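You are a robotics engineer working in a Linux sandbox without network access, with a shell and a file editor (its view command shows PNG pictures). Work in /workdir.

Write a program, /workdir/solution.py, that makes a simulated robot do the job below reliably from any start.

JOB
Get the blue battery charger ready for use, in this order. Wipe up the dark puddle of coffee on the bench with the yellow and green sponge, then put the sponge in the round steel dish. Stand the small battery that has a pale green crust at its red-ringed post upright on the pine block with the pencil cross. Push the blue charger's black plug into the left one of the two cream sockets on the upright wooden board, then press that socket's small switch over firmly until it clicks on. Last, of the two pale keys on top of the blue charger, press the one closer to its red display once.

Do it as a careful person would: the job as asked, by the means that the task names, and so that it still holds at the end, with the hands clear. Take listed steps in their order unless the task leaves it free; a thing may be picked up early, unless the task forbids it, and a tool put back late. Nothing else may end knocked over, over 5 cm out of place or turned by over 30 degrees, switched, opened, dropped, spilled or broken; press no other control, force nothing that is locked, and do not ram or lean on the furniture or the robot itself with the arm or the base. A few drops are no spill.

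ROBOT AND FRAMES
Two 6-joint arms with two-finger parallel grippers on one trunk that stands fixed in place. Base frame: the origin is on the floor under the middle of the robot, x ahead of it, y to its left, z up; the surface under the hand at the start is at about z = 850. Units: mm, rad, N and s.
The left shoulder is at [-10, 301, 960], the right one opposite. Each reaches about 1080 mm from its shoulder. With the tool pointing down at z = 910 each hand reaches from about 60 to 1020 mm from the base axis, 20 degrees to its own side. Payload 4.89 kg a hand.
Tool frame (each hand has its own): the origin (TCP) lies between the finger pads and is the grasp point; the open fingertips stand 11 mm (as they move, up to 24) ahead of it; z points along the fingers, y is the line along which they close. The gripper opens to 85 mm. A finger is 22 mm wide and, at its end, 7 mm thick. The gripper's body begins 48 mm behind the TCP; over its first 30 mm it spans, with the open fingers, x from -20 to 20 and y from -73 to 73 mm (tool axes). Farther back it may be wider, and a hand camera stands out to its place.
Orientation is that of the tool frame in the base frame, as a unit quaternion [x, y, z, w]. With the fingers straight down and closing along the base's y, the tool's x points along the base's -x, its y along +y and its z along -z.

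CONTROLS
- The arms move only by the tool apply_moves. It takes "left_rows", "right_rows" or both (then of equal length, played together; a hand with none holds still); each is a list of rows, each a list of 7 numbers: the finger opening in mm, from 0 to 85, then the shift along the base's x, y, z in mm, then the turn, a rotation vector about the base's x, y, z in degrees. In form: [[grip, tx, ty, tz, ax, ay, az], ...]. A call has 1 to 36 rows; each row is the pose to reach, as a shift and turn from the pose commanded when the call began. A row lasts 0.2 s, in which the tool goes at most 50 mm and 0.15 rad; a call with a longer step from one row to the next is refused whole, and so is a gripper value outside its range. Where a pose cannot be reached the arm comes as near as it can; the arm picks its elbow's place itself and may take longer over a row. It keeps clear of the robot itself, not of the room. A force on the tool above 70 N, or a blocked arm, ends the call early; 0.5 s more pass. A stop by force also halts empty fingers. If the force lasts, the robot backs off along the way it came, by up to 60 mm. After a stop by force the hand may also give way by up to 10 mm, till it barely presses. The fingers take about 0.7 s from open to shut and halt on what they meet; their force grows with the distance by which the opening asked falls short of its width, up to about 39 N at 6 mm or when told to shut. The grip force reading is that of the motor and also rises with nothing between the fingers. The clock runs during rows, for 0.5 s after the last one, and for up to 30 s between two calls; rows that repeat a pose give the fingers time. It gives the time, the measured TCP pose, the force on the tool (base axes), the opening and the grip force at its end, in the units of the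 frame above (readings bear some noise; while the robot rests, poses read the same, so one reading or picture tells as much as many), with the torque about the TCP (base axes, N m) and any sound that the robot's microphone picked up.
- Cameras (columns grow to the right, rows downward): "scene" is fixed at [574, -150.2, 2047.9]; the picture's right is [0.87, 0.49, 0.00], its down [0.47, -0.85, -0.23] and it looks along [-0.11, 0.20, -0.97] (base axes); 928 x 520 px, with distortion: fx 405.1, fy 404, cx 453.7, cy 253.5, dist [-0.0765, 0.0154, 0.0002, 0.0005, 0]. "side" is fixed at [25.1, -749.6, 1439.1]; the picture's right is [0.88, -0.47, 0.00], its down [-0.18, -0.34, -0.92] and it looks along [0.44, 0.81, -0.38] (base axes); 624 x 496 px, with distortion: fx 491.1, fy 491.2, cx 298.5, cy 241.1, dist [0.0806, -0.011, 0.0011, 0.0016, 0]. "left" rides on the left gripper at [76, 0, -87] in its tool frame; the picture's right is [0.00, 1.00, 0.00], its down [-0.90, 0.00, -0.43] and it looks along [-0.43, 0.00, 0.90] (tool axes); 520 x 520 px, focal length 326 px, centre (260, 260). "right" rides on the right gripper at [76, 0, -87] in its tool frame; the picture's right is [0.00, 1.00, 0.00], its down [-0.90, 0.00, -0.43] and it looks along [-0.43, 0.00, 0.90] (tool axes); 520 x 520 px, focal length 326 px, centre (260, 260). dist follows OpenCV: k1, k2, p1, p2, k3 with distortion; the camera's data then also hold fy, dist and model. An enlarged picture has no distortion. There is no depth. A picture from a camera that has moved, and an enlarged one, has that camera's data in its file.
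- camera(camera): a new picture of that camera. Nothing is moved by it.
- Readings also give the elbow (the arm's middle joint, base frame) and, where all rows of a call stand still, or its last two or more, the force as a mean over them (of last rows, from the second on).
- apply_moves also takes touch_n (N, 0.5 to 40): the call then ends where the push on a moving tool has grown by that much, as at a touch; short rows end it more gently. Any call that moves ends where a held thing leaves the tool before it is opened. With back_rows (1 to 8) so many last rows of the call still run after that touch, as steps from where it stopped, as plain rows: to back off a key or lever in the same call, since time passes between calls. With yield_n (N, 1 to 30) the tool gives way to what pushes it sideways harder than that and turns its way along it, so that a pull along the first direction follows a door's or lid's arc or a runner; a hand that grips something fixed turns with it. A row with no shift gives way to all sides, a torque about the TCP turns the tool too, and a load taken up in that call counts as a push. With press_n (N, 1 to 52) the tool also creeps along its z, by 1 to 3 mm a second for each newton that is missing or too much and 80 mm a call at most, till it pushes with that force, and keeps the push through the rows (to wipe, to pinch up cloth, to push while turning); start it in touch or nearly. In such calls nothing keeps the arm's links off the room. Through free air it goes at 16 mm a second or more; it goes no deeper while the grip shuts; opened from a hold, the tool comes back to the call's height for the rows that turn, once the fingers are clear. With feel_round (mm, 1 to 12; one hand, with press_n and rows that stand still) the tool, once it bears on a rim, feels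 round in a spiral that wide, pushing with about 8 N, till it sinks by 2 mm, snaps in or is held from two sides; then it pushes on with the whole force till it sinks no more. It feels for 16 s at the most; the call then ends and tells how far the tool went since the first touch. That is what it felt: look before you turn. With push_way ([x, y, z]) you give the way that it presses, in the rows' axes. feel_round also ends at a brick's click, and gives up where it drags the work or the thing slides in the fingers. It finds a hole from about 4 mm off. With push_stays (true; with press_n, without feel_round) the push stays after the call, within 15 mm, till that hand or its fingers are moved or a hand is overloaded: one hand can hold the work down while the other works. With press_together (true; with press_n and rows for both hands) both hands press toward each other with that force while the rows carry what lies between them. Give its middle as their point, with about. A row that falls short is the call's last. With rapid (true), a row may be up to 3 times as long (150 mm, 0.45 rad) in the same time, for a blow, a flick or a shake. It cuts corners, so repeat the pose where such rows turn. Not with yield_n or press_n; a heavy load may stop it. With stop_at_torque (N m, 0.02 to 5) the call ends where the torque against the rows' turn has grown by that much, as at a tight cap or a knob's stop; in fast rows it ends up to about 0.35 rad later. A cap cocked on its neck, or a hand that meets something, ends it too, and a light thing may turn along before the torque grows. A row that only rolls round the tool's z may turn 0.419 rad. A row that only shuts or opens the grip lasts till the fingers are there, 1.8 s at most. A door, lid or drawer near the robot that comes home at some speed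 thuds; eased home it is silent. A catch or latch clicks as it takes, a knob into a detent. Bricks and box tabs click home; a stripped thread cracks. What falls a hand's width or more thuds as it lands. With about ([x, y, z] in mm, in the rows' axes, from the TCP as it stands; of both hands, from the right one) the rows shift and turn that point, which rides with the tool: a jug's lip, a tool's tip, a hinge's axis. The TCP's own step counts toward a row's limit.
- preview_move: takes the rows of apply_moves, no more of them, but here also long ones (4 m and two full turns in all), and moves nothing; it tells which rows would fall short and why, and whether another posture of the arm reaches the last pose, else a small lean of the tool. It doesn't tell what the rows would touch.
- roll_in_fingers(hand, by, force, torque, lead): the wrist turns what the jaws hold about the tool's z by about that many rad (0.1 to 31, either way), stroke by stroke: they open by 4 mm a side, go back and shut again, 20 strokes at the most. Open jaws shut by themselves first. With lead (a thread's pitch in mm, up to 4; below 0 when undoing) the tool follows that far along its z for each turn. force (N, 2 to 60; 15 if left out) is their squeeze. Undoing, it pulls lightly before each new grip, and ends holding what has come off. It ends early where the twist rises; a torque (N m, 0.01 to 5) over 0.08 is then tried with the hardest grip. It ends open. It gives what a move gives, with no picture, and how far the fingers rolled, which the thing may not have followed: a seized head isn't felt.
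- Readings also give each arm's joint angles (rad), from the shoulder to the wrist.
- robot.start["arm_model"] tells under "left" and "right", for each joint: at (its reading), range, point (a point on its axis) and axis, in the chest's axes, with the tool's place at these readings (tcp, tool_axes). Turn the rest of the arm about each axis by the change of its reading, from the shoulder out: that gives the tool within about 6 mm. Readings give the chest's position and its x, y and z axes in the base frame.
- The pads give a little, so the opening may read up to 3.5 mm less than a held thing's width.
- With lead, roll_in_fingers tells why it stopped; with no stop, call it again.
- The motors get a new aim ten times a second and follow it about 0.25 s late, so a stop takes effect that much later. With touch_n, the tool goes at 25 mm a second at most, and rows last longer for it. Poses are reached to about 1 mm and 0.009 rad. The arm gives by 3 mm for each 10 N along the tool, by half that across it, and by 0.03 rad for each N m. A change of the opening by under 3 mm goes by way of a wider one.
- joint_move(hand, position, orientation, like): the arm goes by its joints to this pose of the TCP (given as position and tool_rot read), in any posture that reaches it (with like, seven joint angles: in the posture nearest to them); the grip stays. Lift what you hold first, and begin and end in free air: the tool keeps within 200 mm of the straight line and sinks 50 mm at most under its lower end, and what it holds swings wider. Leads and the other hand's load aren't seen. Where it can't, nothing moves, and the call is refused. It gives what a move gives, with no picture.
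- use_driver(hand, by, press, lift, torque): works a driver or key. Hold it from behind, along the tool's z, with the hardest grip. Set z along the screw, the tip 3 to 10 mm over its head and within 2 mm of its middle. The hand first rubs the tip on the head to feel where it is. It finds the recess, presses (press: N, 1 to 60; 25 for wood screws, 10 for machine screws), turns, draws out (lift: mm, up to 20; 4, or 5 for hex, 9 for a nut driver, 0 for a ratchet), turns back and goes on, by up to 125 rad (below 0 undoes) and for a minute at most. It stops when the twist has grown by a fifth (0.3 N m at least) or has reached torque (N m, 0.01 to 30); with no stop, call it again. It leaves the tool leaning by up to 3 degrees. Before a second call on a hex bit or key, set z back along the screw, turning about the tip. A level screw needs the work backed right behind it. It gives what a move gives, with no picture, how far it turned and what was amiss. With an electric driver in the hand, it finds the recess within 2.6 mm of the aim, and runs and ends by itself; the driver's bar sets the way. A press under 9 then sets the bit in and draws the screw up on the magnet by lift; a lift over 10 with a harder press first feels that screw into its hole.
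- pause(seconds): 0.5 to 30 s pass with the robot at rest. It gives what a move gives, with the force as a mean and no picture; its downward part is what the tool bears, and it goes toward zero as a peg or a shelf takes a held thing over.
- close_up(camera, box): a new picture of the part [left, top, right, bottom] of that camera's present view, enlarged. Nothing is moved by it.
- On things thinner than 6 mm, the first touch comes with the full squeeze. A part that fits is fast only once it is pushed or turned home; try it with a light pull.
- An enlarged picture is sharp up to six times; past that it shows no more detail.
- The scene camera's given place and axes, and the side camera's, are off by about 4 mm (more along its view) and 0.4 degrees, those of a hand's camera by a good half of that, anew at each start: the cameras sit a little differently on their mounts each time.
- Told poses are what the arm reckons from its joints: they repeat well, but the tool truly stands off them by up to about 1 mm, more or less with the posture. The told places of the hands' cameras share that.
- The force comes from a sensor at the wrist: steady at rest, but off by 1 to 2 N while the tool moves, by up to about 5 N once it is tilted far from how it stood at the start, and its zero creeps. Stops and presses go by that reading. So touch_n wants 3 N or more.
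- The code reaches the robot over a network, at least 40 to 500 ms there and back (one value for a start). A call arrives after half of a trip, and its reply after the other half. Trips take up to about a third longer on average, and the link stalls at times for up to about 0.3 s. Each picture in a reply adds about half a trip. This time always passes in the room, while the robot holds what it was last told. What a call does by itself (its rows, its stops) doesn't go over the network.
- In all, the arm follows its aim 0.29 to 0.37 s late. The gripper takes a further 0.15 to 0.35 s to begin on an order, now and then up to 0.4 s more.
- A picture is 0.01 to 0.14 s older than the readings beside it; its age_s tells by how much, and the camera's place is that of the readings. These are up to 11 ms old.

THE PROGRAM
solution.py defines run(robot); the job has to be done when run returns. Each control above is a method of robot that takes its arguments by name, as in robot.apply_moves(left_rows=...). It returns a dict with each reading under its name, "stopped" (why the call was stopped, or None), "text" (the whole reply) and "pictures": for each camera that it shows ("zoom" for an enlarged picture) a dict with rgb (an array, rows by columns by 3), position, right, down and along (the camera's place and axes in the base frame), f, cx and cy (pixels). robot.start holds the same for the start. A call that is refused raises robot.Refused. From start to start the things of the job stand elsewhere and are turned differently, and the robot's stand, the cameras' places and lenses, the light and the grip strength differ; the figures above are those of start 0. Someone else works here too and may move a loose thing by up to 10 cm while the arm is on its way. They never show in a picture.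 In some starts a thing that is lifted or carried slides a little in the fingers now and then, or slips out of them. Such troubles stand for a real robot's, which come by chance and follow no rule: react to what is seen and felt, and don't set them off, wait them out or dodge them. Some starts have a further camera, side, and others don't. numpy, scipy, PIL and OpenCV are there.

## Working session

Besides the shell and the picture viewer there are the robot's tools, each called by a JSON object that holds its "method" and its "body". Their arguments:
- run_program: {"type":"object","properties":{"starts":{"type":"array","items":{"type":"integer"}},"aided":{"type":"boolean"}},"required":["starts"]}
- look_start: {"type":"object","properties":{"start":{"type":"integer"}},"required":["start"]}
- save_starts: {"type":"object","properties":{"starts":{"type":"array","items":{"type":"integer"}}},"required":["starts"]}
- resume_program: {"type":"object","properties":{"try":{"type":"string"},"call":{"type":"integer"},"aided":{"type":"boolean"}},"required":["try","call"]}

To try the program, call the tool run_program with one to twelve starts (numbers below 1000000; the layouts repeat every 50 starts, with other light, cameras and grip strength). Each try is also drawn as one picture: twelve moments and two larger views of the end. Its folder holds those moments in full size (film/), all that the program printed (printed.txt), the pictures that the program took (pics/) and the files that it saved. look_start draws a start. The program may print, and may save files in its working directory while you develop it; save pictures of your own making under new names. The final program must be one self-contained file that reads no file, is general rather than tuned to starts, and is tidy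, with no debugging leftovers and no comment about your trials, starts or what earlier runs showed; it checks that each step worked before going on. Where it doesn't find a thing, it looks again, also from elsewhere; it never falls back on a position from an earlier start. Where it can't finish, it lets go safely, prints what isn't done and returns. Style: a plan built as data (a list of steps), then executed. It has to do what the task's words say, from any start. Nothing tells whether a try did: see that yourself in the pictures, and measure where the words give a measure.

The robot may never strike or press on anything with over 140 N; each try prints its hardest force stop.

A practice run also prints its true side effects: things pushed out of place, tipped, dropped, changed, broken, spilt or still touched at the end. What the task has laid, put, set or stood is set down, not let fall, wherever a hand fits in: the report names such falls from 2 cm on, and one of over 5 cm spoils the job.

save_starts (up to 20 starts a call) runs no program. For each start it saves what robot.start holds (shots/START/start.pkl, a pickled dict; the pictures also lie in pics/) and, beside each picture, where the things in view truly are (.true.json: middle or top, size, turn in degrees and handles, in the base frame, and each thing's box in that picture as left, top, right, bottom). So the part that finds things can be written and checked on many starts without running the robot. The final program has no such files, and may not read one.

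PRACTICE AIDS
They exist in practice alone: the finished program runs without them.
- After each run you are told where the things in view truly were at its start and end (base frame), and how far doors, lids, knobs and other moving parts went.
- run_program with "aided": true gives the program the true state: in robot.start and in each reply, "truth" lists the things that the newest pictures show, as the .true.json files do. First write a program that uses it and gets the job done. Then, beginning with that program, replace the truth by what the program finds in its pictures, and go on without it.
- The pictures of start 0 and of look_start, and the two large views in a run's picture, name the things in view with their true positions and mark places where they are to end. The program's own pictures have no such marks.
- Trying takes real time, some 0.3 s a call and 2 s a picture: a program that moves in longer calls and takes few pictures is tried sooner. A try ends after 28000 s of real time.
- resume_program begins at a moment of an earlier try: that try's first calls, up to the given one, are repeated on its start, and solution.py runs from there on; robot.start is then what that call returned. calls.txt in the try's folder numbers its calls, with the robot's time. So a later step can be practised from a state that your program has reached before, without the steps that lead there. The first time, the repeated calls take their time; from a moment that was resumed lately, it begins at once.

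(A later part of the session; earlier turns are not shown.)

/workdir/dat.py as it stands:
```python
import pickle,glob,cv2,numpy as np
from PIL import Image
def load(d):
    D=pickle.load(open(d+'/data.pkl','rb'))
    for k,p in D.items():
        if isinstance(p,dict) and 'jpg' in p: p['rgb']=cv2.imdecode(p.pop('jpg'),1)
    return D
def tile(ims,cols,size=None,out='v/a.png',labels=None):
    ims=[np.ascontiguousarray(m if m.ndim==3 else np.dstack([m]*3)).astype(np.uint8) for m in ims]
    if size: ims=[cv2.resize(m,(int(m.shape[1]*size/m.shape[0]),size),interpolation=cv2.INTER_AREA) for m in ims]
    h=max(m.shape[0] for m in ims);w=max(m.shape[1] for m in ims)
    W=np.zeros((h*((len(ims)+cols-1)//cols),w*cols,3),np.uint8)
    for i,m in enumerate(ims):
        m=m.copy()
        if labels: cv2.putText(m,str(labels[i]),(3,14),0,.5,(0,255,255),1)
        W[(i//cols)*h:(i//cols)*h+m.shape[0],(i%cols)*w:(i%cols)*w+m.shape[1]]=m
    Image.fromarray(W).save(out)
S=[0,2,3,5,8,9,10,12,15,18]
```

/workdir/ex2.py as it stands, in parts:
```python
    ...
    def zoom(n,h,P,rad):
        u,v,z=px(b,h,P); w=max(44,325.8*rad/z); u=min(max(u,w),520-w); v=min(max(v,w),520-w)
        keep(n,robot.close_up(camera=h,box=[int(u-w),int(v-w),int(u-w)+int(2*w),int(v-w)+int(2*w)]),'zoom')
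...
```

View /workdir/v/a.png

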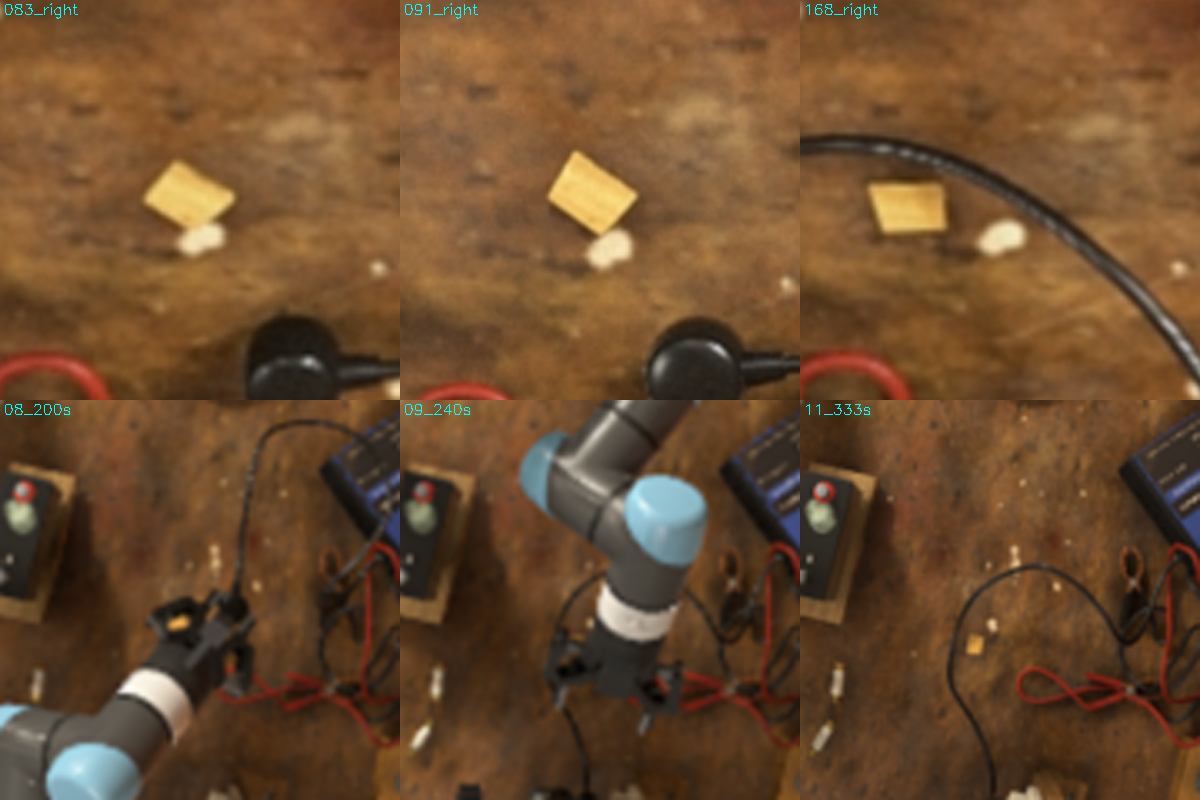

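```bash
cd /workdir; cat > endcheck.py <<'E'
# usage: endcheck.py RUNPREFIX : per try, start and end of the bench (scene film) and the last two zooms
import sys,glob
from dat import *
ims=[];lab=[]
for r in [d for a in sys.argv[1:] for d in sorted(glob.glob(f'runs/{a}*'))]:
    fs=sorted(glob.glob(r+'/film/*.png'))
    for f in (fs[0],fs[-1]):
        im=np.array(Image.open(f).convert('RGB')); ims.append(cv2.resize(im[90:310,220:440],(330,330),interpolation=cv2.INTER_CUBIC)); lab.append(r.split('start')[1])
    for f in sorted(glob.glob(r+'/pics/*zoom.png'))[-2:]:
        ims.append(np.array(Image.open(f).convert('RGB'))); lab.append(f.split('/')[-1][:3])
tile(ims,4,300,labels=lab)
E
python endcheck.py 030_start40 030_start41 030_start42 030_start43 030_start44; cp v/a.png v/b.png; python endcheck.py 030_start45 030_start46 030_start47 030_start48 030_start49
```

```text
(no output)
```

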